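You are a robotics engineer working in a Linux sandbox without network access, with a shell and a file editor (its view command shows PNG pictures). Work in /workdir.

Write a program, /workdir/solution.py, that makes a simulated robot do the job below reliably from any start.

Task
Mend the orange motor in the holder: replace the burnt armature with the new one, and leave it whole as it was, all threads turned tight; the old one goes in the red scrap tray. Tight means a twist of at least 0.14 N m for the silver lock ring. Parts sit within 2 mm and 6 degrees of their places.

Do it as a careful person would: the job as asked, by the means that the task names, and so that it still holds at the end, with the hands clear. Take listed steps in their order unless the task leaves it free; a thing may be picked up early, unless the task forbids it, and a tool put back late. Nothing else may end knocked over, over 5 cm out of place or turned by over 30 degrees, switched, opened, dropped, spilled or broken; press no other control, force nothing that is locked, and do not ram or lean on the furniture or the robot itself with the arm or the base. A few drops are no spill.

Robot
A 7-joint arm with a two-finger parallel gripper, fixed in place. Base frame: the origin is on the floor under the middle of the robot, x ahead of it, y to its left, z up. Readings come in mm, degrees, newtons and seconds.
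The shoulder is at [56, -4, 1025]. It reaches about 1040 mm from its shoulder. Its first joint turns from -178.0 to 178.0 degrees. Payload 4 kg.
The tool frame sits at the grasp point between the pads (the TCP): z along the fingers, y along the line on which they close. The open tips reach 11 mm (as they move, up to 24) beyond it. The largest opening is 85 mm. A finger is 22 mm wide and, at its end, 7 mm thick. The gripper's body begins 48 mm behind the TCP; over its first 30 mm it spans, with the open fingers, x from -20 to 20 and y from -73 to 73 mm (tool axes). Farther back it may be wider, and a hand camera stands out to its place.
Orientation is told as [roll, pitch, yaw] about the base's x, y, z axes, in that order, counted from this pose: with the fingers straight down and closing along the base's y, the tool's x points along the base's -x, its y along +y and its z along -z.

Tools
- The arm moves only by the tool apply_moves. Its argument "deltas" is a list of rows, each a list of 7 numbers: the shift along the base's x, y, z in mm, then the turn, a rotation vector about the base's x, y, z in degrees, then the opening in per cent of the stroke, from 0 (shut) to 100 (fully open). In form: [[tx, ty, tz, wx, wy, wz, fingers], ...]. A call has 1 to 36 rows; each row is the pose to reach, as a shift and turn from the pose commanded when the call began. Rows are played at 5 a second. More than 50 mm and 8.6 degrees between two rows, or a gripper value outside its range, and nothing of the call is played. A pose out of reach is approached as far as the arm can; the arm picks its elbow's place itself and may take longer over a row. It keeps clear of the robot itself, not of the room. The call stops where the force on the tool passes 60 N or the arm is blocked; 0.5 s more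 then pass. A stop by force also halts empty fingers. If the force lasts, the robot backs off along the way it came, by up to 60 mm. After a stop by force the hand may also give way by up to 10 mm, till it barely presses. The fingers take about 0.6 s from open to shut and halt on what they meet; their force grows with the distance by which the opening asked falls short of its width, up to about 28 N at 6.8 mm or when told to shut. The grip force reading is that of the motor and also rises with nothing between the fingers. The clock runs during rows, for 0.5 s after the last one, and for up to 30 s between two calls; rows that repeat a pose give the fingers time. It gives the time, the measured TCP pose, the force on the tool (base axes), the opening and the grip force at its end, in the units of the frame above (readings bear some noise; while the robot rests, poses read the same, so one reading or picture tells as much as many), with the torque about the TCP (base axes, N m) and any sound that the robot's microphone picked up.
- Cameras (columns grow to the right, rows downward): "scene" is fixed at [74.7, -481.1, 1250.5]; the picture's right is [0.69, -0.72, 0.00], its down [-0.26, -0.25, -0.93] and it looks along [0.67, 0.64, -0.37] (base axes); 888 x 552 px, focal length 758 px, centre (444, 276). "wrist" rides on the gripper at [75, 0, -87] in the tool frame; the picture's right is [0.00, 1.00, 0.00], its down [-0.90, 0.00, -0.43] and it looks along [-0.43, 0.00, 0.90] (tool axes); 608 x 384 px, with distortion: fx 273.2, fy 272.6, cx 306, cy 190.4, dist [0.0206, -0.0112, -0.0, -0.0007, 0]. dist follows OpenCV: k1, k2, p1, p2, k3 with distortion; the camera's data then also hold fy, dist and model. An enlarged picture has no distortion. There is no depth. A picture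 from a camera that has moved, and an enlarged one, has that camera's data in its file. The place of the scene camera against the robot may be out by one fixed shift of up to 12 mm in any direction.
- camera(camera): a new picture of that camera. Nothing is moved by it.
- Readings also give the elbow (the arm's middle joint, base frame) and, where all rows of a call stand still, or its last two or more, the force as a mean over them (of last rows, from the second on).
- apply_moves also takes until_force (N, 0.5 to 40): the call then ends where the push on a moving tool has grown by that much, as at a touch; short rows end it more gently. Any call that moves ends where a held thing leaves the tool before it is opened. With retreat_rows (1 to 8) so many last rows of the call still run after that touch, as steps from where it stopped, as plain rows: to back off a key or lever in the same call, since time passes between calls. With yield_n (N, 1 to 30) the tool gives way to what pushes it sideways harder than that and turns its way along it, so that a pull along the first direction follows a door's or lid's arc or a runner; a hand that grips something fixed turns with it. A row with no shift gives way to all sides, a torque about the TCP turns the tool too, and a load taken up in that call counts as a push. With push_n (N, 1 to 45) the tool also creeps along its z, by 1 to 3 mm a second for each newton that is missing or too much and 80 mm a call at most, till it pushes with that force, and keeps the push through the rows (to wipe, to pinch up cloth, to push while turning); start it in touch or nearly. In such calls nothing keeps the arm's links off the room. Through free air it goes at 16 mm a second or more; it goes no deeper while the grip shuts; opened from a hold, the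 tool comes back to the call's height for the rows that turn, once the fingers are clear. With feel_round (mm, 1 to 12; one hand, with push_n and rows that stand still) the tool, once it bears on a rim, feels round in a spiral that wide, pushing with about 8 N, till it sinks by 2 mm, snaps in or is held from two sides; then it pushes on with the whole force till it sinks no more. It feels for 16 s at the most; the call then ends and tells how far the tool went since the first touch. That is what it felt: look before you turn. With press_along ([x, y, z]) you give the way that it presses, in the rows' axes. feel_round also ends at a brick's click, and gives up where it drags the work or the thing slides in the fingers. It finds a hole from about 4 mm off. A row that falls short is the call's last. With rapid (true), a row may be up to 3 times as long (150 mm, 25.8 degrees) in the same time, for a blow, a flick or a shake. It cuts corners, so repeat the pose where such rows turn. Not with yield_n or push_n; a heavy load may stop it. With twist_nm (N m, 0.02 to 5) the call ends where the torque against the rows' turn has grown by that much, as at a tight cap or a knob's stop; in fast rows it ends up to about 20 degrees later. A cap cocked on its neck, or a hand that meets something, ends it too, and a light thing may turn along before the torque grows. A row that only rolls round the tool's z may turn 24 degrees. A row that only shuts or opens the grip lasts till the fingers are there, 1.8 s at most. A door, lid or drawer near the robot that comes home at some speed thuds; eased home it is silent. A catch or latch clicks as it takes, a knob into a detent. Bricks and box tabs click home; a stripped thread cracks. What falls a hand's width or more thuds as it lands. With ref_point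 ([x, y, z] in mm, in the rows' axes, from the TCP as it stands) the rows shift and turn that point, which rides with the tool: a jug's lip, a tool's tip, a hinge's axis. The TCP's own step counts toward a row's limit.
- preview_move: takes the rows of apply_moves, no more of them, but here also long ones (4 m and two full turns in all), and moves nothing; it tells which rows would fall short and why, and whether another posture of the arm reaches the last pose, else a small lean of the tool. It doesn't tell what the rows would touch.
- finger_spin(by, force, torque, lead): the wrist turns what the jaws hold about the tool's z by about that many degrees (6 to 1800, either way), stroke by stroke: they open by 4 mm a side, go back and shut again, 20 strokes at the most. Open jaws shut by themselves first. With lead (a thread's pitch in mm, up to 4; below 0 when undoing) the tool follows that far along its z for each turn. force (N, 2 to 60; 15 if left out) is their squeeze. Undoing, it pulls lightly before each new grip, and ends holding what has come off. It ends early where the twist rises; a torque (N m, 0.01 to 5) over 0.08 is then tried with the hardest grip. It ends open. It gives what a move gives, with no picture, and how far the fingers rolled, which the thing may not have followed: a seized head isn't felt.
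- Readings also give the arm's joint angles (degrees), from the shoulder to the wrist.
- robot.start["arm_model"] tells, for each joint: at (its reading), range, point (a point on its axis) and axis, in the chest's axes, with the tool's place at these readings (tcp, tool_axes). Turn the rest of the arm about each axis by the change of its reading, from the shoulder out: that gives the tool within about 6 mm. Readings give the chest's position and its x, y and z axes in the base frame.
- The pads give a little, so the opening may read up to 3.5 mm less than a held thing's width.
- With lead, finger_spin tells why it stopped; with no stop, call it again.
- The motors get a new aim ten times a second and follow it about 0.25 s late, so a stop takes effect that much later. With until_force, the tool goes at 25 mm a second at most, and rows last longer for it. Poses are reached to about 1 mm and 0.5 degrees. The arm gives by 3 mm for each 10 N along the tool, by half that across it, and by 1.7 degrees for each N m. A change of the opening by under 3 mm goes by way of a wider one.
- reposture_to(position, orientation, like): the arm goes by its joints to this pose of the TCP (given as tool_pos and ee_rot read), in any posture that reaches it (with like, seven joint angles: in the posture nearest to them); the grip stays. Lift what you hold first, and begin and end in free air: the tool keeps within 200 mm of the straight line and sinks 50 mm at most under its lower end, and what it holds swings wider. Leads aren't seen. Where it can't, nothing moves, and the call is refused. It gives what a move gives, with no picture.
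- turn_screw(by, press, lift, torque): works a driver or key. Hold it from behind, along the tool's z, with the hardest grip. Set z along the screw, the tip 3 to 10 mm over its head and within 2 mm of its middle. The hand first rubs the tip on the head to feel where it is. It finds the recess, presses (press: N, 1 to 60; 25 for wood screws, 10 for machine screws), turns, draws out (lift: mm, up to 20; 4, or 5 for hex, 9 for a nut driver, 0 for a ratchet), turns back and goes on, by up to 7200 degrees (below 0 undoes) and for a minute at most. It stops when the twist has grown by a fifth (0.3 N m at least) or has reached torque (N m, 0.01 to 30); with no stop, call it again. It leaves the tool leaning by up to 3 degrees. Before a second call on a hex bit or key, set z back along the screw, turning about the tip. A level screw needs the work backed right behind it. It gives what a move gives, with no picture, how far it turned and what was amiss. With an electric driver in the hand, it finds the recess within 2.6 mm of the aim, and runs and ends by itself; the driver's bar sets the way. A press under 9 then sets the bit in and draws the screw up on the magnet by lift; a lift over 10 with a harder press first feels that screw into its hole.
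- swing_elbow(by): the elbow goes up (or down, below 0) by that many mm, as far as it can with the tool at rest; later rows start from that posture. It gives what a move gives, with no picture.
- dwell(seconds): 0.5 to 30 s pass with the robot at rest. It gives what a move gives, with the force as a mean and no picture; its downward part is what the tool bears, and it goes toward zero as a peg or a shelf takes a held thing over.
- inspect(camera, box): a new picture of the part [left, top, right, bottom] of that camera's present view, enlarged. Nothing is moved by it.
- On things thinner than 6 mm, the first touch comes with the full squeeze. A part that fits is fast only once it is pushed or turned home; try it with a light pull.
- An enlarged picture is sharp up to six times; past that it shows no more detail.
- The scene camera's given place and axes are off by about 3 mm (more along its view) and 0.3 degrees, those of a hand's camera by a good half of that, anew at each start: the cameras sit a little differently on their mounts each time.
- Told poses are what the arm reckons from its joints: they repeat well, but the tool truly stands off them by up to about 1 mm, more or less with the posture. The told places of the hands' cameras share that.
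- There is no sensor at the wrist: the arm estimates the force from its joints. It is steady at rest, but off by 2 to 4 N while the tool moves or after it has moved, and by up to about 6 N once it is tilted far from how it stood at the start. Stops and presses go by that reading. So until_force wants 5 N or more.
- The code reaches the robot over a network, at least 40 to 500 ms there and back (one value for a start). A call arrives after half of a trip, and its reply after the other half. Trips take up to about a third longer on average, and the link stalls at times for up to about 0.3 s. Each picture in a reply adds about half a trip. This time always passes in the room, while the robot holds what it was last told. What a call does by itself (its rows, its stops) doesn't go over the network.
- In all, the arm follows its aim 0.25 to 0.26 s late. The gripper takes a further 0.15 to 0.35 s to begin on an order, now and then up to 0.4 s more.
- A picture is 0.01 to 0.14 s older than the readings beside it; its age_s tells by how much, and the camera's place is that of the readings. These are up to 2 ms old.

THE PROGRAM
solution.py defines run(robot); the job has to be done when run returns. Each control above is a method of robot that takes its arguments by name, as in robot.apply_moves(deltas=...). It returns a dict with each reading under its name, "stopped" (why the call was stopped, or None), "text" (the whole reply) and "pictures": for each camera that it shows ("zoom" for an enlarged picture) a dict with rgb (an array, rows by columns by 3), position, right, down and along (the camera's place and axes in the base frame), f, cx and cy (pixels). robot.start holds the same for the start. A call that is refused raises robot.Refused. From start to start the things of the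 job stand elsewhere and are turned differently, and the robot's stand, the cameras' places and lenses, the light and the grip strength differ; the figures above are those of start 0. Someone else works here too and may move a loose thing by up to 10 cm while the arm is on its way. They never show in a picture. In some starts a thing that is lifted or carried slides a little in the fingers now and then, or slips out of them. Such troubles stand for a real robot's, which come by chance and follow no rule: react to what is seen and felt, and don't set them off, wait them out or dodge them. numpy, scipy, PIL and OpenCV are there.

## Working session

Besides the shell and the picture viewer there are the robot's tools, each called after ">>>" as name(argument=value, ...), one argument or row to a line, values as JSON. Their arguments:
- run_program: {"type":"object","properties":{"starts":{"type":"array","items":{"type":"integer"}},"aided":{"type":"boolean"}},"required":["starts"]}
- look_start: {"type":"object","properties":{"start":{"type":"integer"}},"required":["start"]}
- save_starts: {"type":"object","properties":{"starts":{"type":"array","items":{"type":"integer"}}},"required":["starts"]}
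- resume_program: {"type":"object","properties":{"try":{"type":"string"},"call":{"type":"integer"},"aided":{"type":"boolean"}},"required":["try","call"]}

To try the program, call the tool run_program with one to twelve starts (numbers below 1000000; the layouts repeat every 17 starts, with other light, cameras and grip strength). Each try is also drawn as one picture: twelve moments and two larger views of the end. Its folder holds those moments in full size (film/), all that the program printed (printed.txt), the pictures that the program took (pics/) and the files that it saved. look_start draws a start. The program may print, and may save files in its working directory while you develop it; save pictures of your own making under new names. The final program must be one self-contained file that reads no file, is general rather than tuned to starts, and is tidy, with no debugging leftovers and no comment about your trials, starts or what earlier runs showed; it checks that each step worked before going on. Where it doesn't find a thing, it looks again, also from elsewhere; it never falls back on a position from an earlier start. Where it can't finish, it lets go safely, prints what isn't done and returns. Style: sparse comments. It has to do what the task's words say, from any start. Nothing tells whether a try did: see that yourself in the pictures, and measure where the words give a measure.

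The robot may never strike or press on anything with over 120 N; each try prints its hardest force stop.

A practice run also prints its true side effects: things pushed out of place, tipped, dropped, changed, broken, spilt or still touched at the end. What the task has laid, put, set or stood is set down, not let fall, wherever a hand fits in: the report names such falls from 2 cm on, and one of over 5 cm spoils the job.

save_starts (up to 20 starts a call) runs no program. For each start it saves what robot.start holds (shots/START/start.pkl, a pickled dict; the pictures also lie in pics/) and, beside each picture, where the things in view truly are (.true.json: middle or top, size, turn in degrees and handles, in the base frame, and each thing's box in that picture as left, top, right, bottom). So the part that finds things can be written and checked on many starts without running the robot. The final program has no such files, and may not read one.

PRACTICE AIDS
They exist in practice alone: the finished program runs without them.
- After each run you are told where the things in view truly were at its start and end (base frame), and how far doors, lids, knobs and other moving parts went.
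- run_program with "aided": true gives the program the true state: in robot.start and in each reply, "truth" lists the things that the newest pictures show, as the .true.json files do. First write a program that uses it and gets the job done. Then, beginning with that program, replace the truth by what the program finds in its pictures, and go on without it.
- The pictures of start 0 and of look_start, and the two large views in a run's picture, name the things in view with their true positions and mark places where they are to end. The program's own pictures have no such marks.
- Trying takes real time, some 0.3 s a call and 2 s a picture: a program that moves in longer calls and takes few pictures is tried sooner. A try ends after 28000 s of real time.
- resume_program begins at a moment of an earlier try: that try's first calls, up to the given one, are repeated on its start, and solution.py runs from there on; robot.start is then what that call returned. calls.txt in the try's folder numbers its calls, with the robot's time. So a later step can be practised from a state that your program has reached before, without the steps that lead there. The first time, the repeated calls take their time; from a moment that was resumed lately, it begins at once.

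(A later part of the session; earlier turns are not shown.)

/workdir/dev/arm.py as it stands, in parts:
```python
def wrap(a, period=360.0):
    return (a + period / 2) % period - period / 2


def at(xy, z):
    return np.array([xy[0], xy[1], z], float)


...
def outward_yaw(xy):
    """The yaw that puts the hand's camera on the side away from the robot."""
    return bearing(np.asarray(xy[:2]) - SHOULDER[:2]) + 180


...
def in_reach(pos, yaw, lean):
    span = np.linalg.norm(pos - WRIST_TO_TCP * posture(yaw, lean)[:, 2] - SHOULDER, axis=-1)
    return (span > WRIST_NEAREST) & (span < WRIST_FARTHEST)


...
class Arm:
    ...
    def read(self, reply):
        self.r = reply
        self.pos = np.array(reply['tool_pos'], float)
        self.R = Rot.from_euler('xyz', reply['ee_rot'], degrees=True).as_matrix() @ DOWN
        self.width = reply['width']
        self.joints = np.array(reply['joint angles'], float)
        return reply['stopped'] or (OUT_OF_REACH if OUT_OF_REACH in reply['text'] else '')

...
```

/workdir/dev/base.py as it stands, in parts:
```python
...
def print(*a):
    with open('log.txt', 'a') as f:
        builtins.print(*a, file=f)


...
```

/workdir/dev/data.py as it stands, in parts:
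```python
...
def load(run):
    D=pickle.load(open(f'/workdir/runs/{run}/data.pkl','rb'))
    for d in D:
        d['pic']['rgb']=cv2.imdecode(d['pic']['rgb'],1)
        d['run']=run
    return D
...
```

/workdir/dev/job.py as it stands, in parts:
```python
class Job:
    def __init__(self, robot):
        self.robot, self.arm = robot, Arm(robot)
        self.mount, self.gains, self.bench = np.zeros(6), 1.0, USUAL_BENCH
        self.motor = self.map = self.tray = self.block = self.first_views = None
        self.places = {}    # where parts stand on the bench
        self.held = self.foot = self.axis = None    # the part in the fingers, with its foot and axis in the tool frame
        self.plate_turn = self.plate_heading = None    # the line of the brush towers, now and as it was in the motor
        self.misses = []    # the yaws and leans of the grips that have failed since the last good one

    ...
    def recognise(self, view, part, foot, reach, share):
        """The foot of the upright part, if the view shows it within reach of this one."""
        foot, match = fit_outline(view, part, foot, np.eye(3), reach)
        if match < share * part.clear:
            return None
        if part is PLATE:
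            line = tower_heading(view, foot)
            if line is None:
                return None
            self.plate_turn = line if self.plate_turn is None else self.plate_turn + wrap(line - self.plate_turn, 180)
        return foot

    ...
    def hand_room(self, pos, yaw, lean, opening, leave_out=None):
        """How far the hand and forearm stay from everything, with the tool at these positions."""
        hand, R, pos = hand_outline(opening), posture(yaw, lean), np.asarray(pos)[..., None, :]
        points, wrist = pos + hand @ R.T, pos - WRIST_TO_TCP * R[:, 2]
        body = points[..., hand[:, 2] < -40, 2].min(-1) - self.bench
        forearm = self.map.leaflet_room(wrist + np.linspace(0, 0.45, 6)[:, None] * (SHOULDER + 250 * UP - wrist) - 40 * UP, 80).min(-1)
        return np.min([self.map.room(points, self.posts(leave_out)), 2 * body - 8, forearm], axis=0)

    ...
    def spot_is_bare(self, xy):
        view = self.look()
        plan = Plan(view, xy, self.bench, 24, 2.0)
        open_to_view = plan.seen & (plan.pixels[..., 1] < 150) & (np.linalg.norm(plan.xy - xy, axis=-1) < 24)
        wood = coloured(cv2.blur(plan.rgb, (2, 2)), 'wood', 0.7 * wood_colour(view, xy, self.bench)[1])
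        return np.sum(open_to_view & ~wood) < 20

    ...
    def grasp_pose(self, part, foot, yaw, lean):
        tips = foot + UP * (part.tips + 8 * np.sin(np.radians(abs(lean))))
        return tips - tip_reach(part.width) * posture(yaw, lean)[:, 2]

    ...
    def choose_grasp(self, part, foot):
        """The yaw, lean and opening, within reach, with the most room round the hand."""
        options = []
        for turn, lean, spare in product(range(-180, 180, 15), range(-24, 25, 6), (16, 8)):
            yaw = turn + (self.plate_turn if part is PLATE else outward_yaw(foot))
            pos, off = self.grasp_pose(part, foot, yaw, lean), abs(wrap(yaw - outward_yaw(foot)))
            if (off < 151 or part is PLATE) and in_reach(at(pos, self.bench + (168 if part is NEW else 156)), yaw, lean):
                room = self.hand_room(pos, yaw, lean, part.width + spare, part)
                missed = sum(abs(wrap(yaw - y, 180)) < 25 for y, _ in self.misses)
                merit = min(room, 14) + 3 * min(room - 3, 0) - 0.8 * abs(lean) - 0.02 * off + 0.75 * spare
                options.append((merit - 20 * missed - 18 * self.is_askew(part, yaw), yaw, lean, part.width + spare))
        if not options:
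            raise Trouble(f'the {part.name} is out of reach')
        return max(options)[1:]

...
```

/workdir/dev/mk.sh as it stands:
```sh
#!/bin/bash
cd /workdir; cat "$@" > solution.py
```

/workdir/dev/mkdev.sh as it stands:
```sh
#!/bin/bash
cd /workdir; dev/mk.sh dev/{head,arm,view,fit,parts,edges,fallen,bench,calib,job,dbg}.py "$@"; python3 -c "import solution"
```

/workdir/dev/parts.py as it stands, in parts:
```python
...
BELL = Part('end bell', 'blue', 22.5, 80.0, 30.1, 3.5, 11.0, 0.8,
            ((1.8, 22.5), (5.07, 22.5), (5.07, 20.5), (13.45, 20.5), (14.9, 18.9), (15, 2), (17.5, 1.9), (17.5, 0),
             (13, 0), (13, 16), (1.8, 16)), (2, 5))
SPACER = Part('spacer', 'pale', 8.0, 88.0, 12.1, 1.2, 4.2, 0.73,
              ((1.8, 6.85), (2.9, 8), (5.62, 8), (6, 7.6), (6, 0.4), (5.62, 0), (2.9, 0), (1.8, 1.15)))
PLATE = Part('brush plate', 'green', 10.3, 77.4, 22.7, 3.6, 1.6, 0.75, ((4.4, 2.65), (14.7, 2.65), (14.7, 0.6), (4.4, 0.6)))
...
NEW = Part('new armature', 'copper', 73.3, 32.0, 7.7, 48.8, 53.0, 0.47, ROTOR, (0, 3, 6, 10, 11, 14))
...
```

```bash
cd /workdir && grep -n "MOVED.*bell\|=====" runs/044_start205/log.txt | cut -c1-170 | head -50; ls dev; sed -n 1,80p dev/dbg.py 2>/dev/null | cut -c1-200; cat > solution.py <<'E'
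def run(robot):
    print(robot.start['text'])
E
```

```text
1:0 t=0.0 start  [None] pos=[504.7, 3.9, 1060.5] rot=[0.0, -0.1, 0.0] F=[0.0, 0.0, 0.0] w=85.3 q=[-41, 37, -77, 80, 36, 90, 147] MOVED new armature [647.0, -83.0, 802.0] 
arm.py
base.py
bench.py
calib.py
data.py
dbg.py
drops.sh
e1.py
e10.py
e2.py
e3.py
e4.py
e5.py
e6.py
e7.py
e8.py
e9.py
edges.py
events.py
fallen.py
fit.py
h.py
head.py
job.py
job_018.py
job_029.py
job_032.py
job_aided_old.py
lg.sh
lg2.sh
mk.sh
mkdev.sh
mkfinal.sh
parts.py
ps.py
r.py
run.py
sheet.py
slides.py
solution_devbuild_042.py
solution_final_043.py
stub.py
t_abs.py
t_absent.py
t_cal.py
t_fallen.py
t_fit.py
t_geo.py
t_held.py
t_ident.py
t_ins.py
t_map.py
t_maps.py
t_one.py
t_rotor.py
t_scene.py
t_sp.py
t_spot.py
t_spot2.py
t_surv.py
view.py
x1.py
x2.py
x3.py
x4.py
x5.py
x6.py
x7.py


import builtins, pickle, traceback, sys
TRUTH, DATA, STATE, SNAP = {}, [], {}, {}
KEYS = {'silver lock ring': 'lock ring', 'blue end bell': 'end bell', 'cream shaft spacer': 'spacer', 'green brush plate': 'brush plate',
        'burnt armature': 'burnt armature', 'new armature': 'new armature', 'red scrap tray': 'tray', 'beech block': 'block', 'motor leaflet': 'leaflet'}
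PARTS = {p.name: p for p in (RING, BELL, SPACER, PLATE, NEW, BURNT)}


def short(x):
    if isinstance(x, (np.ndarray, float)):
        return np.round(x, 2).tolist()
    if isinstance(x, (tuple, list)):
        return [short(y) for y in x]
    return x.name if isinstance(x, Part) else x if isinstance(x, (str, int, bool, dict, np.generic, type(None))) else '_'


def log(*a):
    with open('log.txt', 'a') as f:
        builtins.print(*[short(x) for x in a], file=f)


def traced(f, name):
    def inner(*a, **k):
        out = f(*a, **k)
        log('   >', name, [x for x in a if isinstance(x, Part)], out)
        return out
    return inner


def snapshot(job):
    return dict(motor=job.motor, bench=job.bench, mount=job.mount, gains=job.gains, tray=job.tray, block=job.block, foot=job.foot, axis=job.axis,
                plate_turn=job.plate_turn, plate_heading=job.plate_heading, held=job.held and job.held.name,
                places={p.name: xy for p, xy in job.places.items()}, todo=len(STATE['todo']), grip=job.arm.grip)


class Spy:
    def __init__(self, robot):
        self._r, self.start, self.Refused, self.n = robot, robot.start, robot.Refused, 0
        if 'wrist' not in (self.start.get('pictures') or {}):
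            self.start = dict(self.start, pictures=robot.camera(camera='wrist')['pictures'])
        self.note('start', {}, robot.start)

    def note(self, name, kw, r):
        job = STATE.get('job')
        frames = []
        f = sys._getframe()
        while f:
            if isinstance(f.f_locals.get('self'), Job) and f.f_code.co_name not in ('inner', 'mend', 'move', 'zoom', 'close_up', 'look'):
                frames.append(f.f_code.co_name)
                if isinstance(f.f_locals.get('part'), Part):
                    STATE['part'] = f.f_locals['part'].name
            f = f.f_back
        where = '<'.join(frames)
        moved = []
        for t in r.get('truth', []):
            k = KEYS.get(t['name'])
            if k and 'centre' in t:
                old = TRUTH.get(k)
                if old is None or np.abs(np.subtract(old['centre'], t['centre'])).max() > 1.5 or abs(old.get('tilt', 0) - t.get('tilt', 0)) > 2:
                    moved.append(k)
                TRUTH[k] = t
        held = job.held.name if job and job.held else None
        line = f"{self.n} t={r.get('clock', '')} {name} {where} [{STATE.get('part')}]"
        if name == 'preview_move':
            line += ' ' + r['text'].replace('\n', ' | ')[:300]
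        elif 'tool_pos' in r and name not in ('camera', 'inspect'):
            line += f" pos={r['tool_pos']} rot={r['ee_rot']} F={r['contact_force']} w={r['width']} q={[round(q) for q in r['joint angles']]}"
            skip = ('chest', 'elbow', 'joint', 'clock', 'tool_pos', 'ee_rot', 'contact_force', 'wrist_torque', 'width', 'grip_force', 'mean force')
            extra = ' | '.join(l for l in r['text'].splitlines() if not l.startswith(skip))
            extra = extra.replace("the force on the tool changed by as much as was asked; the commanded pose now lies on the row's line, as far along as the tool got", 'TOUCH')
            if extra:
                line += ' !! ' + extra
            if held in TRUTH and any(KEYS.get(t['name']) == held for t in r.get('truth', [])):
                R = Rot.from_euler('xyz', r['ee_rot'], degrees=True).as_matrix() @ DOWN
                line += f" HELD {held} {np.round(R.T @ (np.array(TRUTH[held]['centre']) - r['tool_pos']), 1).tolist()} tilt {TRUTH[held].get('tilt')}"
        for k in moved:
            if k != held:
                line += f" MOVED {k} {TRUTH[k]['centre']} yaw {TRUTH[k].get('yaw')} tilt {TRUTH[k].get('tilt')}"
        log(line)
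```

>>> resume_program(
  try="043_start208",
  call=182,
)

```text
start 208: the program ran to its end; ended at 439 s after 0 calls; force stops 0; side effects: none; picture: runs/045_start208/film.png
truly, at the start (base frame, mm): new armature middle [594.0, -496.0, 802.0], turned -116.0 degrees; blue end bell middle [520.0, -442.0, 851.0], turned -135.0 degrees; silver lock ring middle [520.0, -442.0, 840.0], turned -135.0 degrees; red scrap tray top [339.0, -594.0, 764.0], turned -138.0 degrees; red scrap tray middle [339.0, -594.0, 772.0], turned -138.0 degrees
truly, at the end (base frame, mm): new armature middle [520.0, -442.0, 829.0], turned -117.0 degrees; green brush plate middle [469.0, -381.0, 765.0], turned -109.0 degrees; cream shaft spacer middle [420.0, -432.0, 764.0], turned -135.0 degrees; blue end bell middle [430.0, -492.0, 771.0], turned 164.0 degrees; silver lock ring middle [491.0, -552.0, 765.0], turned -50.0 degrees; burnt armature middle [345.0, -587.0, 775.0], turned 132.0 degrees; red scrap tray top [339.0, -594.0, 764.0], turned -138.0 degrees; beech block middle [594.0, -496.0, 770.0], turned -108.0 degrees; insulating tape middle [569.0, -626.0, 769.0], turned 45.0 degrees; red scrap tray middle [339.0, -594.0, 772.0], turned -138.0 degrees; motor leaflet middle [752.0, -212.0, 893.0], turned -138.0 degrees; servo extension lead middle [800.0, -556.0, 761.0]; flat parts box lid middle [690.0, -714.0, 773.0], turned to -0.0 degrees (shut 0.0, open 170.0); corner zip bag middle [835.0, -502.0, 761.0], turned 45.0 degrees; flat parts box middle [690.0, -714.0, 765.0], turned 69.0 degrees; silver can motor middle [797.0, -613.0, 767.0], turned -55.0 degrees
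truly, parts that move: flat parts box lid turns from 0 (shut) to 170 (open) degrees: -0 at the start, -0 to -0 on the way, -0 at the end
clock: 438.7
tool_pos: [511.8, -430.4, 909.6]
ee_rot: [-0.2, 0.0, 140.0]
contact_force: [-1.6, -0.6, 0.2]
wrist_torque: [0.04, -0.27, 0.07]
width: 0.0
grip_force: 18.6
joint angles: [-39.2, 49.5, 11.1, 55.4, -8.9, 75.8, 8.7]
elbow: [305.1, -206.8, 1297.1]
joints allow a turn about the tool's z of: [200.0, -190.0]
chest position: [0.0, 0.2, 1024.7]
chest axes: [[1.0, 0.0, 0.0], [0.0, 1.0, -0.0001], [0.0, 0.0001, 1.0]]
heard: thud
stopped in row 7: the held thing left the tool; the commanded pose is now the measured one
```

>>> resume_program(
  try="043_start208",
  call=226,
)

```text
start 208: the program ran to its end; ended at 518 s after 0 calls; force stops 0; side effects: none; picture: runs/046_start208/film.png
truly, at the start (base frame, mm): new armature middle [594.0, -496.0, 802.0], turned -116.0 degrees; blue end bell middle [520.0, -442.0, 851.0], turned -135.0 degrees; silver lock ring middle [520.0, -442.0, 840.0], turned -135.0 degrees; red scrap tray top [339.0, -594.0, 764.0], turned -138.0 degrees; red scrap tray middle [339.0, -594.0, 772.0], turned -138.0 degrees
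truly, at the end (base frame, mm): new armature middle [520.0, -442.0, 829.0], turned -117.0 degrees; green brush plate middle [566.0, -468.0, 771.0], turned -68.0 degrees; cream shaft spacer middle [420.0, -432.0, 764.0], turned -135.0 degrees; blue end bell middle [430.0, -492.0, 771.0], turned 164.0 degrees; silver lock ring middle [491.0, -552.0, 765.0], turned -50.0 degrees; burnt armature middle [345.0, -587.0, 775.0], turned 132.0 degrees; red scrap tray top [339.0, -594.0, 764.0], turned -138.0 degrees; red scrap tray middle [339.0, -594.0, 772.0], turned -138.0 degrees; beech block middle [595.0, -496.0, 770.0], turned -108.0 degrees; insulating tape middle [569.0, -626.0, 769.0], turned 45.0 degrees; pliers middle [427.0, -779.0, 768.0], turned 49.0 degrees; silver hex driver middle [634.0, -742.0, 763.0], turned 45.0 degrees; small red plug middle [670.0, -732.0, 762.0], turned 60.0 degrees; flat parts box lid middle [690.0, -714.0, 773.0], turned to -0.0 degrees (shut 0.0, open 170.0); flat parts box middle [690.0, -714.0, 765.0], turned 69.0 degrees; fan bag middle [726.0, -677.0, 762.0], turned 45.0 degrees
truly, parts that move: flat parts box lid turns from 0 (shut) to 170 (open) degrees: -0 at the start, -0 to -0 on the way, -0 at the end
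clock: 517.9
tool_pos: [377.3, -479.2, 916.2]
ee_rot: [1.6, -17.8, 71.5]
contact_force: [-0.4, -0.8, 1.1]
mean force: [-0.7, -1.01, 1.18]
wrist_torque: [-0.08, -0.18, -0.05]
width: 0.0
grip_force: 18.4
joint angles: [-46.9, 57.1, 45.2, 50.4, -43.8, 100.1, -28.2]
elbow: [298.1, -265.2, 1249.0]
joints allow a turn about the tool's z of: [150.0, -220.0]
chest position: [0.0, 0.2, 1024.7]
chest axes: [[1.0, 0.0, 0.0], [0.0, 1.0, 0.0], [0.0, 0.0, 1.0]]
```

```bash
cd /workdir && cp dev/solution_final_043.py solution.py && for d in $(ls -dt runs/* | head -2); do echo "== $d"; cat $d/printed.txt | cut -c1-400; done
```

```text
== runs/046_start208
clock: 517.9
tool_pos: [377.3, -479.2, 916.2]
ee_rot: [1.6, -17.8, 71.5]
contact_force: [-0.4, -0.8, 1.1]
mean force: [-0.7, -1.01, 1.18]
wrist_torque: [-0.08, -0.18, -0.05]
width: 0.0
grip_force: 18.4
joint angles: [-46.9, 57.1, 45.2, 50.4, -43.8, 100.1, -28.2]
elbow: [298.1, -265.2, 1249.0]
joints allow a turn about the tool's z of: [150.0, -220.0]
chest position: [0.0, 0.2, 1024.7]
chest axes: [[1.0, 0.0, 0.0], [0.0, 1.0, 0.0], [0.0, 0.0, 1.0]]
== runs/045_start208
clock: 438.7
tool_pos: [511.8, -430.4, 909.6]
ee_rot: [-0.2, 0.0, 140.0]
contact_force: [-1.6, -0.6, 0.2]
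wrist_torque: [0.04, -0.27, 0.07]
width: 0.0
grip_force: 18.6
joint angles: [-39.2, 49.5, 11.1, 55.4, -8.9, 75.8, 8.7]
elbow: [305.1, -206.8, 1297.1]
joints allow a turn about the tool's z of: [200.0, -190.0]
chest position: [0.0, 0.2, 1024.7]
chest axes: [[1.0, 0.0, 0.0], [0.0, 1.0, -0.0001], [0.0, 0.0001, 1.0]]
heard: thud
stopped in row 7: the held thing left the tool; the commanded pose is now the measured one
```

```bash
cd /workdir && sed -n 80,130p dev/dbg.py | cut -c1-220; python3 - <<'E'
import pickle,glob
for run in sorted(glob.glob('runs/042_start*'))+sorted(glob.glob('runs/044_start*')):
    D=pickle.load(open(run+'/data.pkl','rb'))
    if run.endswith('208'): print(D[5].keys())
    for name in ('end bell','spacer'):
        seq=[]
        for d in D:
            t=d.get('truth',{})
            t=t.get(name) if isinstance(t,dict) else None
            if t:
                v=(round(t['centre'][2]),round(t.get('yaw',999)))
                if not seq or seq[-1]!=v: seq.append(v)
        print(run[5:],name,seq)
E
```

```text
        log(line)
        if job:
            SNAP[self.n] = snapshot(job)
        if name in ('camera', 'inspect') and job:
            pic = dict(next(iter(r['pictures'].values())))
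            pic['rgb'] = cv2.imencode('.png', np.asarray(pic['rgb'], np.uint8))[1]
            DATA.append(dict(snapshot(job), n=self.n, where=where, pic=pic, truth=dict(TRUTH), pos=job.arm.pos, R=job.arm.R, width=job.arm.width,
                             part=STATE.get('part')))

    def __getattr__(self, name):
        def call(**kw):
            r = getattr(self._r, name)(**kw)
            self.n += 1
            self.note(name, kw, r)
            return r
        return call


for _n in ('fit_outline', 'tower_heading', 'solve_mount', 'fit_fallen', 'identify'):
    globals()[_n] = traced(globals()[_n], _n)
for _n in ('see_in_motor', 'lower_to', 'grip_depth', 'free_spot', 'spot_is_bare', 'choose_grasp', 'see_in_tray', 'clues', 'best_reachable'):
    setattr(Job, _n, traced(getattr(Job, _n), _n))
_detour = Job.detour


def _logged_detour(self, *a):
    via = _detour(self, *a)
    if via is not None:
        log('   > detour', via)
    return via


Job.detour = _logged_detour
_fit_held = fit_held


def fit_held(view, part, foot, axes, pivot, higher):
    f, a, m = _fit_held(view, part, foot, axes, pivot, higher)
    log('   > fit_held', part, 'shift', axes.T @ (f - foot), 'pitch', float(np.degrees(np.arcsin(axes[:, 0] @ a[:, 2]))), 'match', m / part.clear)
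    return f, a, m


def run(robot):
    job = STATE['job'] = Job(Spy(robot))
    todo = STATE['todo'] = job.steps()
    try:
        globals().get('dev_main', Job.mend)(job, todo)
        log('DONE')
    except Exception:
        log('FAILED', traceback.format_exc()[-900:])
        print('FAILED', traceback.format_exc()[-200:])
042_start152 end bell [(851, -90), (893, -75), (771, -75), (892, -104), (851, -104), (851, -105)]
042_start152 spacer [(852, -90), (885, -135), (764, -135), (885, -95), (852, -96)]
042_start154 end bell [(851, -90), (893, -74), (771, -74), (893, -79), (851, -79)]
042_start154 spacer [(852, -90), (886, -90), (764, -90), (885, -78), (852, -78)]
042_start155 end bell [(851, -90), (851, -91), (892, -91), (771, -91), (893, -102), (851, -101)]
042_start155 spacer [(852, -90), (885, -60), (764, -60), (885, -77), (852, -77)]
042_start156 end bell [(851, -90), (893, -90), (771, -90), (893, -94), (851, -94)]
042_start156 spacer [(852, -90), (886, -45), (764, -45), (886, -80), (852, -80)]
042_start157 end bell [(851, -135), (892, 165), (771, 165), (893, 144), (851, 144)]
042_start157 spacer [(852, -135), (852, -136), (886, -135), (764, -135), (885, -129), (852, -129)]
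042_start158 end bell [(851, -90), (892, -90), (771, -90), (892, -150), (851, -150)]
042_start158 spacer [(852, -90), (885, -105), (764, -105), (885, -85), (852, -85)]
042_start159 end bell [(851, -90), (893, -90), (771, -90), (893, -125), (851, -125), (851, -124)]
042_start159 spacer [(852, -90), (885, -90), (764, -90), (885, -97), (852, -97)]
042_start160 end bell [(851, -90), (893, -90), (771, -90), (893, -97), (851, -97)]
042_start160 spacer [(852, -90), (885, -30), (764, -30), (885, -94), (852, -94)]
042_start161 end bell [(851, -90), (893, -76), (771, -76), (892, -81), (851, -81)]
042_start161 spacer [(852, -90), (885, -105), (764, -105), (885, -85), (852, -85)]
042_start163 end bell [(851, -135), (892, -166), (771, -166), (893, 154), (851, 154)]
042_start163 spacer [(852, -135), (885, -105), (764, -106), (886, -65), (852, -65)]
042_start166 end bell [(851, -45), (893, -30), (771, -30), (891, -52), (851, -52)]
042_start166 spacer [(852, -45), (885, 30), (886, 30), (764, 30), (885, -41), (852, -41)]
042_start168 end bell [(851, -90), (892, -105), (771, -105), (893, -112), (851, -112)]
042_start168 spacer [(852, -90), (852, -92), (886, -123), (764, -123), (885, -92), (852, -92)]
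044_start205 end bell [(851, -90), (893, -89), (771, -89), (893, -135), (851, -134)]
044_start205 spacer [(852, -90), (886, -150), (764, -150), (885, -108), (852, -109)]
dict_keys(['motor', 'bench', 'mount', 'gains', 'tray', 'block', 'foot', 'axis', 'plate_turn', 'plate_heading', 'held', 'places', 'todo', 'grip', 'n', 'where', 'pic', 'truth', 'pos', 'R', 'width', 'part'])
044_start208 end bell [(851, -135), (892, 163), (771, 163), (889, 146), (851, 146), (851, 147)]
044_start208 spacer [(852, -135), (889, -160), (764, -160), (885, -156), (852, -156)]
```

```bash
cd /workdir && cp dev/job.py dev/job_043.py && python3 - <<'E'
p='dev/job.py'; s=open(p).read()
def rep(a,b):
    global s
    assert s.count(a)==1,(a,s.count(a)); s=s.replace(a,b)
rep("""        self.places = {}    # where parts stand on the bench
""","""        self.places = {}    # where parts stand on the bench
        self.yaws = {}    # the hand's yaw as it set the bell and the spacer down
""")
rep('''        """The yaw, lean and opening, within reach, with the most room round the hand."""
        options = []
        for turn, lean, spare in product(range(-180, 180, 15), range(-24, 25, 6), (16, 8)):
            yaw = turn + (self.plate_turn if part is PLATE else outward_yaw(foot))
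            pos, off = self.grasp_pose(part, foot, yaw, lean), abs(wrap(yaw - outward_yaw(foot)))
            if (off < 151 or part is PLATE) and in_reach(at(pos, self.bench + (168 if part is NEW else 156)), yaw, lean):
                room = self.hand_room(pos, yaw, lean, part.width + spare, part)
                missed = sum(abs(wrap(yaw - y, 180)) < 25 for y, _ in self.misses)
                merit = min(room, 14) + 3 * min(room - 3, 0) - 0.8 * abs(lean) - 0.02 * off + 0.75 * spare
''','''        """The yaw, lean and opening, within reach, with the most room round the hand.

        A part that is taken up as it was set down goes back into the motor unturned."""
        options = []
        for turn, lean, spare in product(range(-180, 180, 15), range(-24, 25, 6), (16, 8)):
            yaw, as_before = turn + (self.plate_turn if part is PLATE else self.yaws.get(part, outward_yaw(foot))), part in self.yaws and not turn
            pos, off = self.grasp_pose(part, foot, yaw, lean), abs(wrap(yaw - outward_yaw(foot)))
            if (off < 151 or as_before or part is PLATE) and in_reach(at(pos, self.bench + (168 if part is NEW else 156)), yaw, lean):
                room = self.hand_room(pos, yaw, lean, part.width + spare, part)
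                missed = sum(abs(wrap(yaw - y, 180)) < 25 for y, _ in self.misses)
                merit = min(room, 14) + 3 * min(room - 3, 0) - 0.8 * abs(lean) - 0.02 * off + 0.75 * spare + 12 * (as_before and room > 5)
''')
rep("""            if part is PLATE:
                self.plate_turn += turn
            if self.spot_is_bare(xy):
""","""            if part is PLATE:
                self.plate_turn += turn
            elif part in (BELL, SPACER):
                self.yaws[part] = yaw
            if self.spot_is_bare(xy):
""")
s=s.replace("""            yaw, as_before = turn + (self.plate_turn if part is PLATE else self.yaws.get(part, outward_yaw(foot))), part in self.yaws and not turn
""","""            yaw = turn + (self.plate_turn if part is PLATE else self.yaws.get(part, outward_yaw(foot)))
            as_before = part in self.yaws and turn == 0
""")
open(p,'w').write(s)
E
diff dev/job_043.py dev/job.py; bash dev/mkdev.sh; cat > dev/heads.py <<'E'
import pickle,glob,sys
for run in sorted(glob.glob(f'/workdir/runs/{sys.argv[1]}_start*')):
    D=pickle.load(open(run+'/data.pkl','rb')); out=[]
    for name in ('end bell','spacer','brush plate'):
        T=[d['truth'][name] for d in D if name in d['truth']]
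        a,b=T[0],T[-1]
        out.append(f"{name} d={[round(y-x) for x,y in zip(a['centre'],b['centre'])]} turn={round((b['yaw']-a['yaw']+180)%360-180)} tilt={b.get('tilt')}")
    print(run[-12:],' | '.join(out))
E
```

```text
8a9
>         self.yaws = {}    # the hand's yaw as it set the bell and the spacer down
295c296,298
<         """The yaw, lean and opening, within reach, with the most room round the hand."""
---
>         """The yaw, lean and opening, within reach, with the most room round the hand.
> 
>         A part that is taken up as it was set down goes back into the motor unturned."""
298c301,302
<             yaw = turn + (self.plate_turn if part is PLATE else outward_yaw(foot))
---
>             yaw = turn + (self.plate_turn if part is PLATE else self.yaws.get(part, outward_yaw(foot)))
>             as_before = part in self.yaws and turn == 0
300c304
<             if (off < 151 or part is PLATE) and in_reach(at(pos, self.bench + (168 if part is NEW else 156)), yaw, lean):
---
>             if (off < 151 or as_before or part is PLATE) and in_reach(at(pos, self.bench + (168 if part is NEW else 156)), yaw, lean):
303c307
<                 merit = min(room, 14) + 3 * min(room - 3, 0) - 0.8 * abs(lean) - 0.02 * off + 0.75 * spare
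---
>                 merit = min(room, 14) + 3 * min(room - 3, 0) - 0.8 * abs(lean) - 0.02 * off + 0.75 * spare + 12 * (as_before and room > 5)
446a451,452
>             elif part in (BELL, SPACER):
>                 self.yaws[part] = yaw
```

>>> run_program(
  starts=[220,221,222,223,224,225,226,227,228,229,230,231],
  aided=true,
)

```text
start 220: the program ran to its end; ended at 689 s after 288 calls; force stops 0; side effects: none; picture: runs/047_start220/film.png
truly, at the start (base frame, mm): new armature middle [564.0, -52.0, 802.0], turned -86.0 degrees; blue end bell middle [630.0, 5.0, 851.0], turned -90.0 degrees; silver lock ring middle [630.0, 5.0, 840.0], turned -90.0 degrees; red scrap tray top [610.0, -230.0, 764.0], turned -93.0 degrees; beech block middle [564.0, -52.0, 770.0], turned -78.0 degrees
truly, at the end (base frame, mm): new armature middle [630.0, 5.0, 829.0], turned -79.0 degrees; blue end bell middle [630.0, 5.0, 851.0], turned -136.0 degrees; silver lock ring middle [630.0, 5.0, 840.0], turned -176.0 degrees; burnt armature middle [610.0, -229.0, 775.0], turned -5.0 degrees; red scrap tray top [610.0, -230.0, 764.0], turned -93.0 degrees; beech block middle [563.0, -52.0, 770.0], turned -78.0 degrees; motor leaflet middle [622.0, 295.0, 893.0], turned -90.0 degrees; red scrap tray middle [610.0, -230.0, 772.0], turned -93.0 degrees; insulating tape middle [795.0, -90.0, 769.0], turned 90.0 degrees
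truly, parts that move: labelled parts box lid turns from 0 (shut) to 170 (open) degrees: -0 at the start, -0 to -0 on the way, -0 at the end

start 221: the program ran to its end; ended at 734 s after 306 calls; force stops 0; side effects: none; picture: runs/047_start221/film.png
truly, at the start (base frame, mm): new armature middle [665.0, 44.0, 802.0], turned -102.0 degrees; blue end bell middle [730.0, 105.0, 851.0], turned -90.0 degrees; silver lock ring middle [730.0, 105.0, 840.0], turned -90.0 degrees; red scrap tray top [710.0, -130.0, 764.0], turned -93.0 degrees; red scrap tray middle [710.0, -130.0, 772.0], turned -93.0 degrees
truly, at the end (base frame, mm): new armature middle [730.0, 105.0, 829.0], turned -97.0 degrees; blue end bell middle [730.0, 105.0, 851.0], turned -88.0 degrees; silver lock ring middle [730.0, 105.0, 840.0], turned -165.0 degrees; burnt armature middle [710.0, -124.0, 775.0], turned 177.0 degrees; red scrap tray top [710.0, -130.0, 764.0], turned -93.0 degrees; beech block middle [665.0, 44.0, 770.0], turned -94.0 degrees; red scrap tray middle [710.0, -130.0, 772.0], turned -93.0 degrees; insulating tape middle [895.0, 10.0, 769.0], turned 90.0 degrees; motor leaflet middle [741.0, 425.0, 893.0], turned -88.0 degrees
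truly, parts that move: flat parts box lid turns from 0 (shut) to 170 (open) degrees: -0 at the start, -0 to -0 on the way, -0 at the end

start 222: the program ran to its end; ended at 694 s after 276 calls; force stops 0; side effects: none; picture: runs/047_start222/film.png
truly, at the start (base frame, mm): new armature middle [647.0, -83.0, 802.0], turned -56.0 degrees; blue end bell middle [580.0, 5.0, 851.0], turned -90.0 degrees; silver lock ring middle [580.0, 5.0, 840.0], turned -90.0 degrees; red scrap tray top [560.0, -230.0, 764.0], turned -93.0 degrees; red scrap tray middle [560.0, -230.0, 772.0], turned -93.0 degrees
truly, at the end (base frame, mm): new armature middle [580.0, 5.0, 829.0], turned -47.0 degrees; blue end bell middle [580.0, 5.0, 851.0], turned -90.0 degrees; silver lock ring middle [580.0, 5.0, 840.0], turned -170.0 degrees; burnt armature middle [558.0, -223.0, 775.0], turned 176.0 degrees; red scrap tray top [560.0, -230.0, 764.0], turned -93.0 degrees; beech block middle [646.0, -83.0, 770.0], turned -48.0 degrees; red scrap tray middle [560.0, -230.0, 772.0], turned -93.0 degrees; insulating tape middle [745.0, -90.0, 769.0], turned 90.0 degrees; motor leaflet middle [586.0, 353.0, 893.0], turned -90.0 degrees
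truly, parts that move: flat parts box lid turns from 0 (shut) to 170 (open) degrees: -0 at the start, -0 to -0 on the way, -0 at the end

start 223: the program ran to its end; ended at 727 s after 284 calls; force stops 0; side effects: none; picture: runs/047_start223/film.png
truly, at the start (base frame, mm): new armature middle [605.0, 8.0, 802.0], turned -119.0 degrees; blue end bell middle [580.0, 105.0, 851.0], turned -90.0 degrees; silver lock ring middle [580.0, 105.0, 840.0], turned -90.0 degrees; red scrap tray top [560.0, -130.0, 764.0], turned -93.0 degrees; red scrap tray middle [560.0, -130.0, 772.0], turned -93.0 degrees; beech block middle [605.0, 8.0, 770.0], turned -111.0 degrees
truly, at the end (base frame, mm): new armature middle [580.0, 105.0, 829.0], turned -109.0 degrees; blue end bell middle [580.0, 105.0, 851.0], turned -91.0 degrees; silver lock ring middle [580.0, 105.0, 840.0], turned -138.0 degrees; burnt armature middle [560.0, -124.0, 775.0], turned 176.0 degrees; red scrap tray top [560.0, -131.0, 764.0], turned -93.0 degrees; beech block middle [605.0, 8.0, 770.0], turned -111.0 degrees; red scrap tray middle [560.0, -131.0, 772.0], turned -93.0 degrees; insulating tape middle [745.0, 10.0, 769.0], turned 90.0 degrees; motor leaflet middle [584.0, 442.0, 893.0], turned -89.0 degrees
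truly, parts that move: flat parts box lid turns from 0 (shut) to 170 (open) degrees: -0 at the start, -0 to -0 on the way, -0 at the end

start 224: the program ran to its end; ended at 675 s after 275 calls; force stops 0; side effects: none; picture: runs/047_start224/film.png
truly, at the start (base frame, mm): new armature middle [554.0, -107.0, 802.0], turned -101.0 degrees; blue end bell middle [630.0, 5.0, 851.0], turned -90.0 degrees; silver lock ring middle [630.0, 5.0, 840.0], turned -90.0 degrees; red scrap tray top [610.0, -230.0, 764.0], turned -93.0 degrees
truly, at the end (base frame, mm): new armature middle [630.0, 5.0, 829.0], turned -88.0 degrees; blue end bell middle [630.0, 5.0, 851.0], turned -90.0 degrees; silver lock ring middle [630.0, 5.0, 840.0], turned -166.0 degrees; burnt armature middle [610.0, -223.0, 775.0], turned 177.0 degrees; red scrap tray top [610.0, -231.0, 764.0], turned -93.0 degrees; beech block middle [555.0, -108.0, 770.0], turned -93.0 degrees; red scrap tray middle [610.0, -231.0, 772.0], turned -93.0 degrees; insulating tape middle [795.0, -90.0, 769.0], turned 90.0 degrees; motor leaflet middle [621.0, 356.0, 893.0], turned -88.0 degrees
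truly, parts that move: flat parts box lid turns from 0 (shut) to 170 (open) degrees: -0 at the start, -0 to -0 on the way, -0 at the end

start 225: the program ran to its end; ended at 700 s after 282 calls; force stops 0; side effects: none; picture: runs/047_start225/film.png
truly, at the start (base frame, mm): new armature middle [594.0, -496.0, 802.0], turned -116.0 degrees; blue end bell middle [520.0, -442.0, 851.0], turned -135.0 degrees; silver lock ring middle [520.0, -442.0, 840.0], turned -135.0 degrees; red scrap tray top [339.0, -594.0, 764.0], turned -138.0 degrees; motor leaflet middle [752.0, -213.0, 893.0], turned -138.0 degrees
truly, at the end (base frame, mm): new armature middle [520.0, -442.0, 829.0], turned -117.0 degrees; blue end bell middle [520.0, -442.0, 851.0], turned -136.0 degrees; silver lock ring middle [520.0, -442.0, 840.0], turned -170.0 degrees; burnt armature middle [345.0, -590.0, 775.0], turned 132.0 degrees; red scrap tray top [339.0, -594.0, 764.0], turned -138.0 degrees; beech block middle [594.0, -496.0, 770.0], turned -108.0 degrees; red scrap tray middle [339.0, -594.0, 772.0], turned -138.0 degrees; motor leaflet middle [752.0, -213.0, 893.0], turned -138.0 degrees; insulating tape middle [569.0, -626.0, 769.0], turned 45.0 degrees
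truly, parts that move: flat parts box lid turns from 0 (shut) to 170 (open) degrees: -0 at the start, -0 to -0 on the way, -0 at the end

start 226: the program ran to its end; ended at 782 s after 276 calls; force stops 0; side effects: none; picture: runs/047_start226/film.png
truly, at the start (base frame, mm): new armature middle [658.0, -46.0, 802.0], turned -81.0 degrees; blue end bell middle [580.0, 55.0, 851.0], turned -90.0 degrees; silver lock ring middle [580.0, 55.0, 840.0], turned -90.0 degrees; red scrap tray top [560.0, -180.0, 764.0], turned -93.0 degrees; beech block middle [658.0, -46.0, 770.0], turned -73.0 degrees; red scrap tray middle [560.0, -180.0, 772.0], turned -93.0 degrees; insulating tape middle [745.0, -40.0, 769.0], turned 90.0 degrees; motor leaflet middle [583.0, 373.0, 893.0], turned -86.0 degrees
truly, at the end (base frame, mm): new armature middle [580.0, 55.0, 829.0], turned -71.0 degrees; blue end bell middle [580.0, 55.0, 851.0], turned -90.0 degrees; silver lock ring middle [580.0, 55.0, 840.0], turned -97.0 degrees; burnt armature middle [560.0, -171.0, 775.0], turned 176.0 degrees; red scrap tray top [560.0, -181.0, 764.0], turned -93.0 degrees; beech block middle [658.0, -46.0, 770.0], turned -73.0 degrees; red scrap tray middle [560.0, -181.0, 772.0], turned -93.0 degrees; motor leaflet middle [583.0, 373.0, 893.0], turned -86.0 degrees; insulating tape middle [745.0, -40.0, 769.0], turned 90.0 degrees
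truly, parts that move: flat parts box lid turns from 0 (shut) to 170 (open) degrees: -0 at the start, -0 to -0 on the way, -0 at the end

start 227: the program ran to its end; ended at 669 s after 274 calls; force stops 0; side effects: none; picture: runs/047_start227/film.png
truly, at the start (base frame, mm): new armature middle [631.0, -145.0, 802.0], turned -63.0 degrees; blue end bell middle [630.0, -45.0, 851.0], turned -90.0 degrees; silver lock ring middle [630.0, -45.0, 840.0], turned -90.0 degrees; red scrap tray top [610.0, -280.0, 764.0], turned -93.0 degrees; beech block middle [631.0, -145.0, 770.0], turned -55.0 degrees; red scrap tray middle [610.0, -280.0, 772.0], turned -93.0 degrees
truly, at the end (base frame, mm): new armature middle [630.0, -45.0, 829.0], turned -53.0 degrees; blue end bell middle [630.0, -45.0, 851.0], turned -90.0 degrees; silver lock ring middle [630.0, -45.0, 840.0], turned -105.0 degrees; burnt armature middle [609.0, -274.0, 775.0], turned 177.0 degrees; red scrap tray top [610.0, -281.0, 764.0], turned -93.0 degrees; beech block middle [632.0, -145.0, 770.0], turned -55.0 degrees; red scrap tray middle [610.0, -281.0, 772.0], turned -93.0 degrees; insulating tape middle [795.0, -140.0, 769.0], turned 90.0 degrees; motor leaflet middle [618.0, 320.0, 893.0], turned -89.0 degrees
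truly, parts that move: flat parts box lid turns from 0 (shut) to 170 (open) degrees: -0 at the start, -0 to -0 on the way, -0 at the end

start 228: the program ran to its end; ended at 773 s after 307 calls; force stops 0; side effects: none; picture: runs/047_start228/film.png
truly, at the start (base frame, mm): new armature middle [748.0, 34.0, 802.0], turned -115.0 degrees; blue end bell middle [680.0, 105.0, 851.0], turned -90.0 degrees; silver lock ring middle [680.0, 105.0, 840.0], turned -90.0 degrees; red scrap tray top [660.0, -130.0, 764.0], turned -93.0 degrees; red scrap tray middle [660.0, -130.0, 772.0], turned -93.0 degrees; beech block middle [748.0, 34.0, 770.0], turned -107.0 degrees
truly, at the end (base frame, mm): new armature middle [680.0, 105.0, 829.0], turned -108.0 degrees; blue end bell middle [680.0, 105.0, 851.0], turned -94.0 degrees; silver lock ring middle [680.0, 105.0, 840.0], turned -50.0 degrees; burnt armature middle [662.0, -120.0, 775.0], turned 176.0 degrees; red scrap tray top [660.0, -132.0, 764.0], turned -93.0 degrees; beech block middle [748.0, 35.0, 770.0], turned -107.0 degrees; red scrap tray middle [660.0, -132.0, 772.0], turned -93.0 degrees; insulating tape middle [845.0, 10.0, 769.0], turned 90.0 degrees; motor leaflet middle [674.0, 463.0, 893.0], turned -91.0 degrees
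truly, parts that move: flat parts box lid turns from 0 (shut) to 170 (open) degrees: -0 at the start, -0 to -0 on the way, -0 at the end

start 229: the program ran to its end; ended at 779 s after 277 calls; force stops 0; side effects: none; picture: runs/047_start229/film.png
truly, at the start (base frame, mm): new armature middle [684.0, -71.0, 802.0], turned -70.0 degrees; blue end bell middle [630.0, 5.0, 851.0], turned -90.0 degrees; silver lock ring middle [630.0, 5.0, 840.0], turned -90.0 degrees; red scrap tray top [610.0, -230.0, 764.0], turned -93.0 degrees; red scrap tray middle [610.0, -230.0, 772.0], turned -93.0 degrees; beech block middle [684.0, -71.0, 770.0], turned -62.0 degrees; insulating tape middle [795.0, -90.0, 769.0], turned 90.0 degrees; pliers middle [803.0, -298.0, 768.0], turned 94.0 degrees
truly, at the end (base frame, mm): new armature middle [630.0, 5.0, 829.0], turned -64.0 degrees; blue end bell middle [630.0, 5.0, 851.0], turned -150.0 degrees; silver lock ring middle [630.0, 5.0, 840.0], turned -95.0 degrees; burnt armature middle [609.0, -222.0, 775.0], turned 177.0 degrees; red scrap tray top [610.0, -230.0, 764.0], turned -93.0 degrees; beech block middle [684.0, -71.0, 770.0], turned -62.0 degrees; red scrap tray middle [610.0, -230.0, 772.0], turned -93.0 degrees; motor leaflet middle [631.0, 336.0, 893.0], turned -91.0 degrees; insulating tape middle [795.0, -90.0, 769.0], turned 90.0 degrees
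truly, parts that move: flat parts box lid turns from 0 (shut) to 170 (open) degrees: -0 at the start, -0 to -0 on the way, -0 at the end

start 230: the program ran to its end; ended at 734 s after 302 calls; force stops 0; side effects: none; picture: runs/047_start230/film.png
truly, at the start (base frame, mm): new armature middle [711.0, -13.0, 802.0], turned -73.0 degrees; blue end bell middle [630.0, 5.0, 851.0], turned -90.0 degrees; silver lock ring middle [630.0, 5.0, 840.0], turned -90.0 degrees; red scrap tray top [610.0, -230.0, 764.0], turned -93.0 degrees; motor leaflet middle [644.0, 390.0, 893.0], turned -90.0 degrees; beech block middle [711.0, -13.0, 770.0], turned -65.0 degrees
truly, at the end (base frame, mm): new armature middle [630.0, 5.0, 829.0], turned -71.0 degrees; blue end bell middle [630.0, 5.0, 851.0], turned -90.0 degrees; silver lock ring middle [630.0, 5.0, 840.0], turned 144.0 degrees; burnt armature middle [608.0, -218.0, 775.0], turned 177.0 degrees; red scrap tray top [610.0, -230.0, 764.0], turned -93.0 degrees; beech block middle [711.0, -13.0, 770.0], turned -65.0 degrees; red scrap tray middle [610.0, -230.0, 772.0], turned -93.0 degrees; insulating tape middle [795.0, -90.0, 769.0], turned 90.0 degrees
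truly, parts that move: flat parts box lid turns from 0 (shut) to 170 (open) degrees: -0 at the start, -0 to -0 on the way, -0 at the end

start 231: the program ran to its end; ended at 689 s after 283 calls; force stops 0; side effects: none; picture: runs/047_start231/film.png
truly, at the start (base frame, mm): new armature middle [441.0, -504.0, 802.0], turned -109.0 degrees; blue end bell middle [378.0, -442.0, 851.0], turned -135.0 degrees; silver lock ring middle [378.0, -442.0, 840.0], turned -135.0 degrees; red scrap tray top [198.0, -594.0, 764.0], turned -138.0 degrees; red scrap tray middle [198.0, -594.0, 772.0], turned -138.0 degrees; beech block middle [441.0, -504.0, 770.0], turned -101.0 degrees; insulating tape middle [428.0, -626.0, 769.0], turned 45.0 degrees
truly, at the end (base frame, mm): new armature middle [378.0, -442.0, 829.0], turned -109.0 degrees; blue end bell middle [378.0, -442.0, 851.0], turned 135.0 degrees; silver lock ring middle [378.0, -442.0, 840.0], turned 85.0 degrees; burnt armature middle [207.0, -585.0, 775.0], turned 133.0 degrees; red scrap tray top [198.0, -594.0, 764.0], turned -138.0 degrees; beech block middle [441.0, -504.0, 770.0], turned -101.0 degrees; red scrap tray middle [198.0, -594.0, 772.0], turned -138.0 degrees; insulating tape middle [428.0, -626.0, 769.0], turned 45.0 degrees; motor leaflet middle [655.0, -164.0, 893.0], turned -135.0 degrees
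truly, parts that move: flat parts box lid turns from 0 (shut) to 170 (open) degrees: -0 at the start, -0 to -0 on the way, -0 at the end
```

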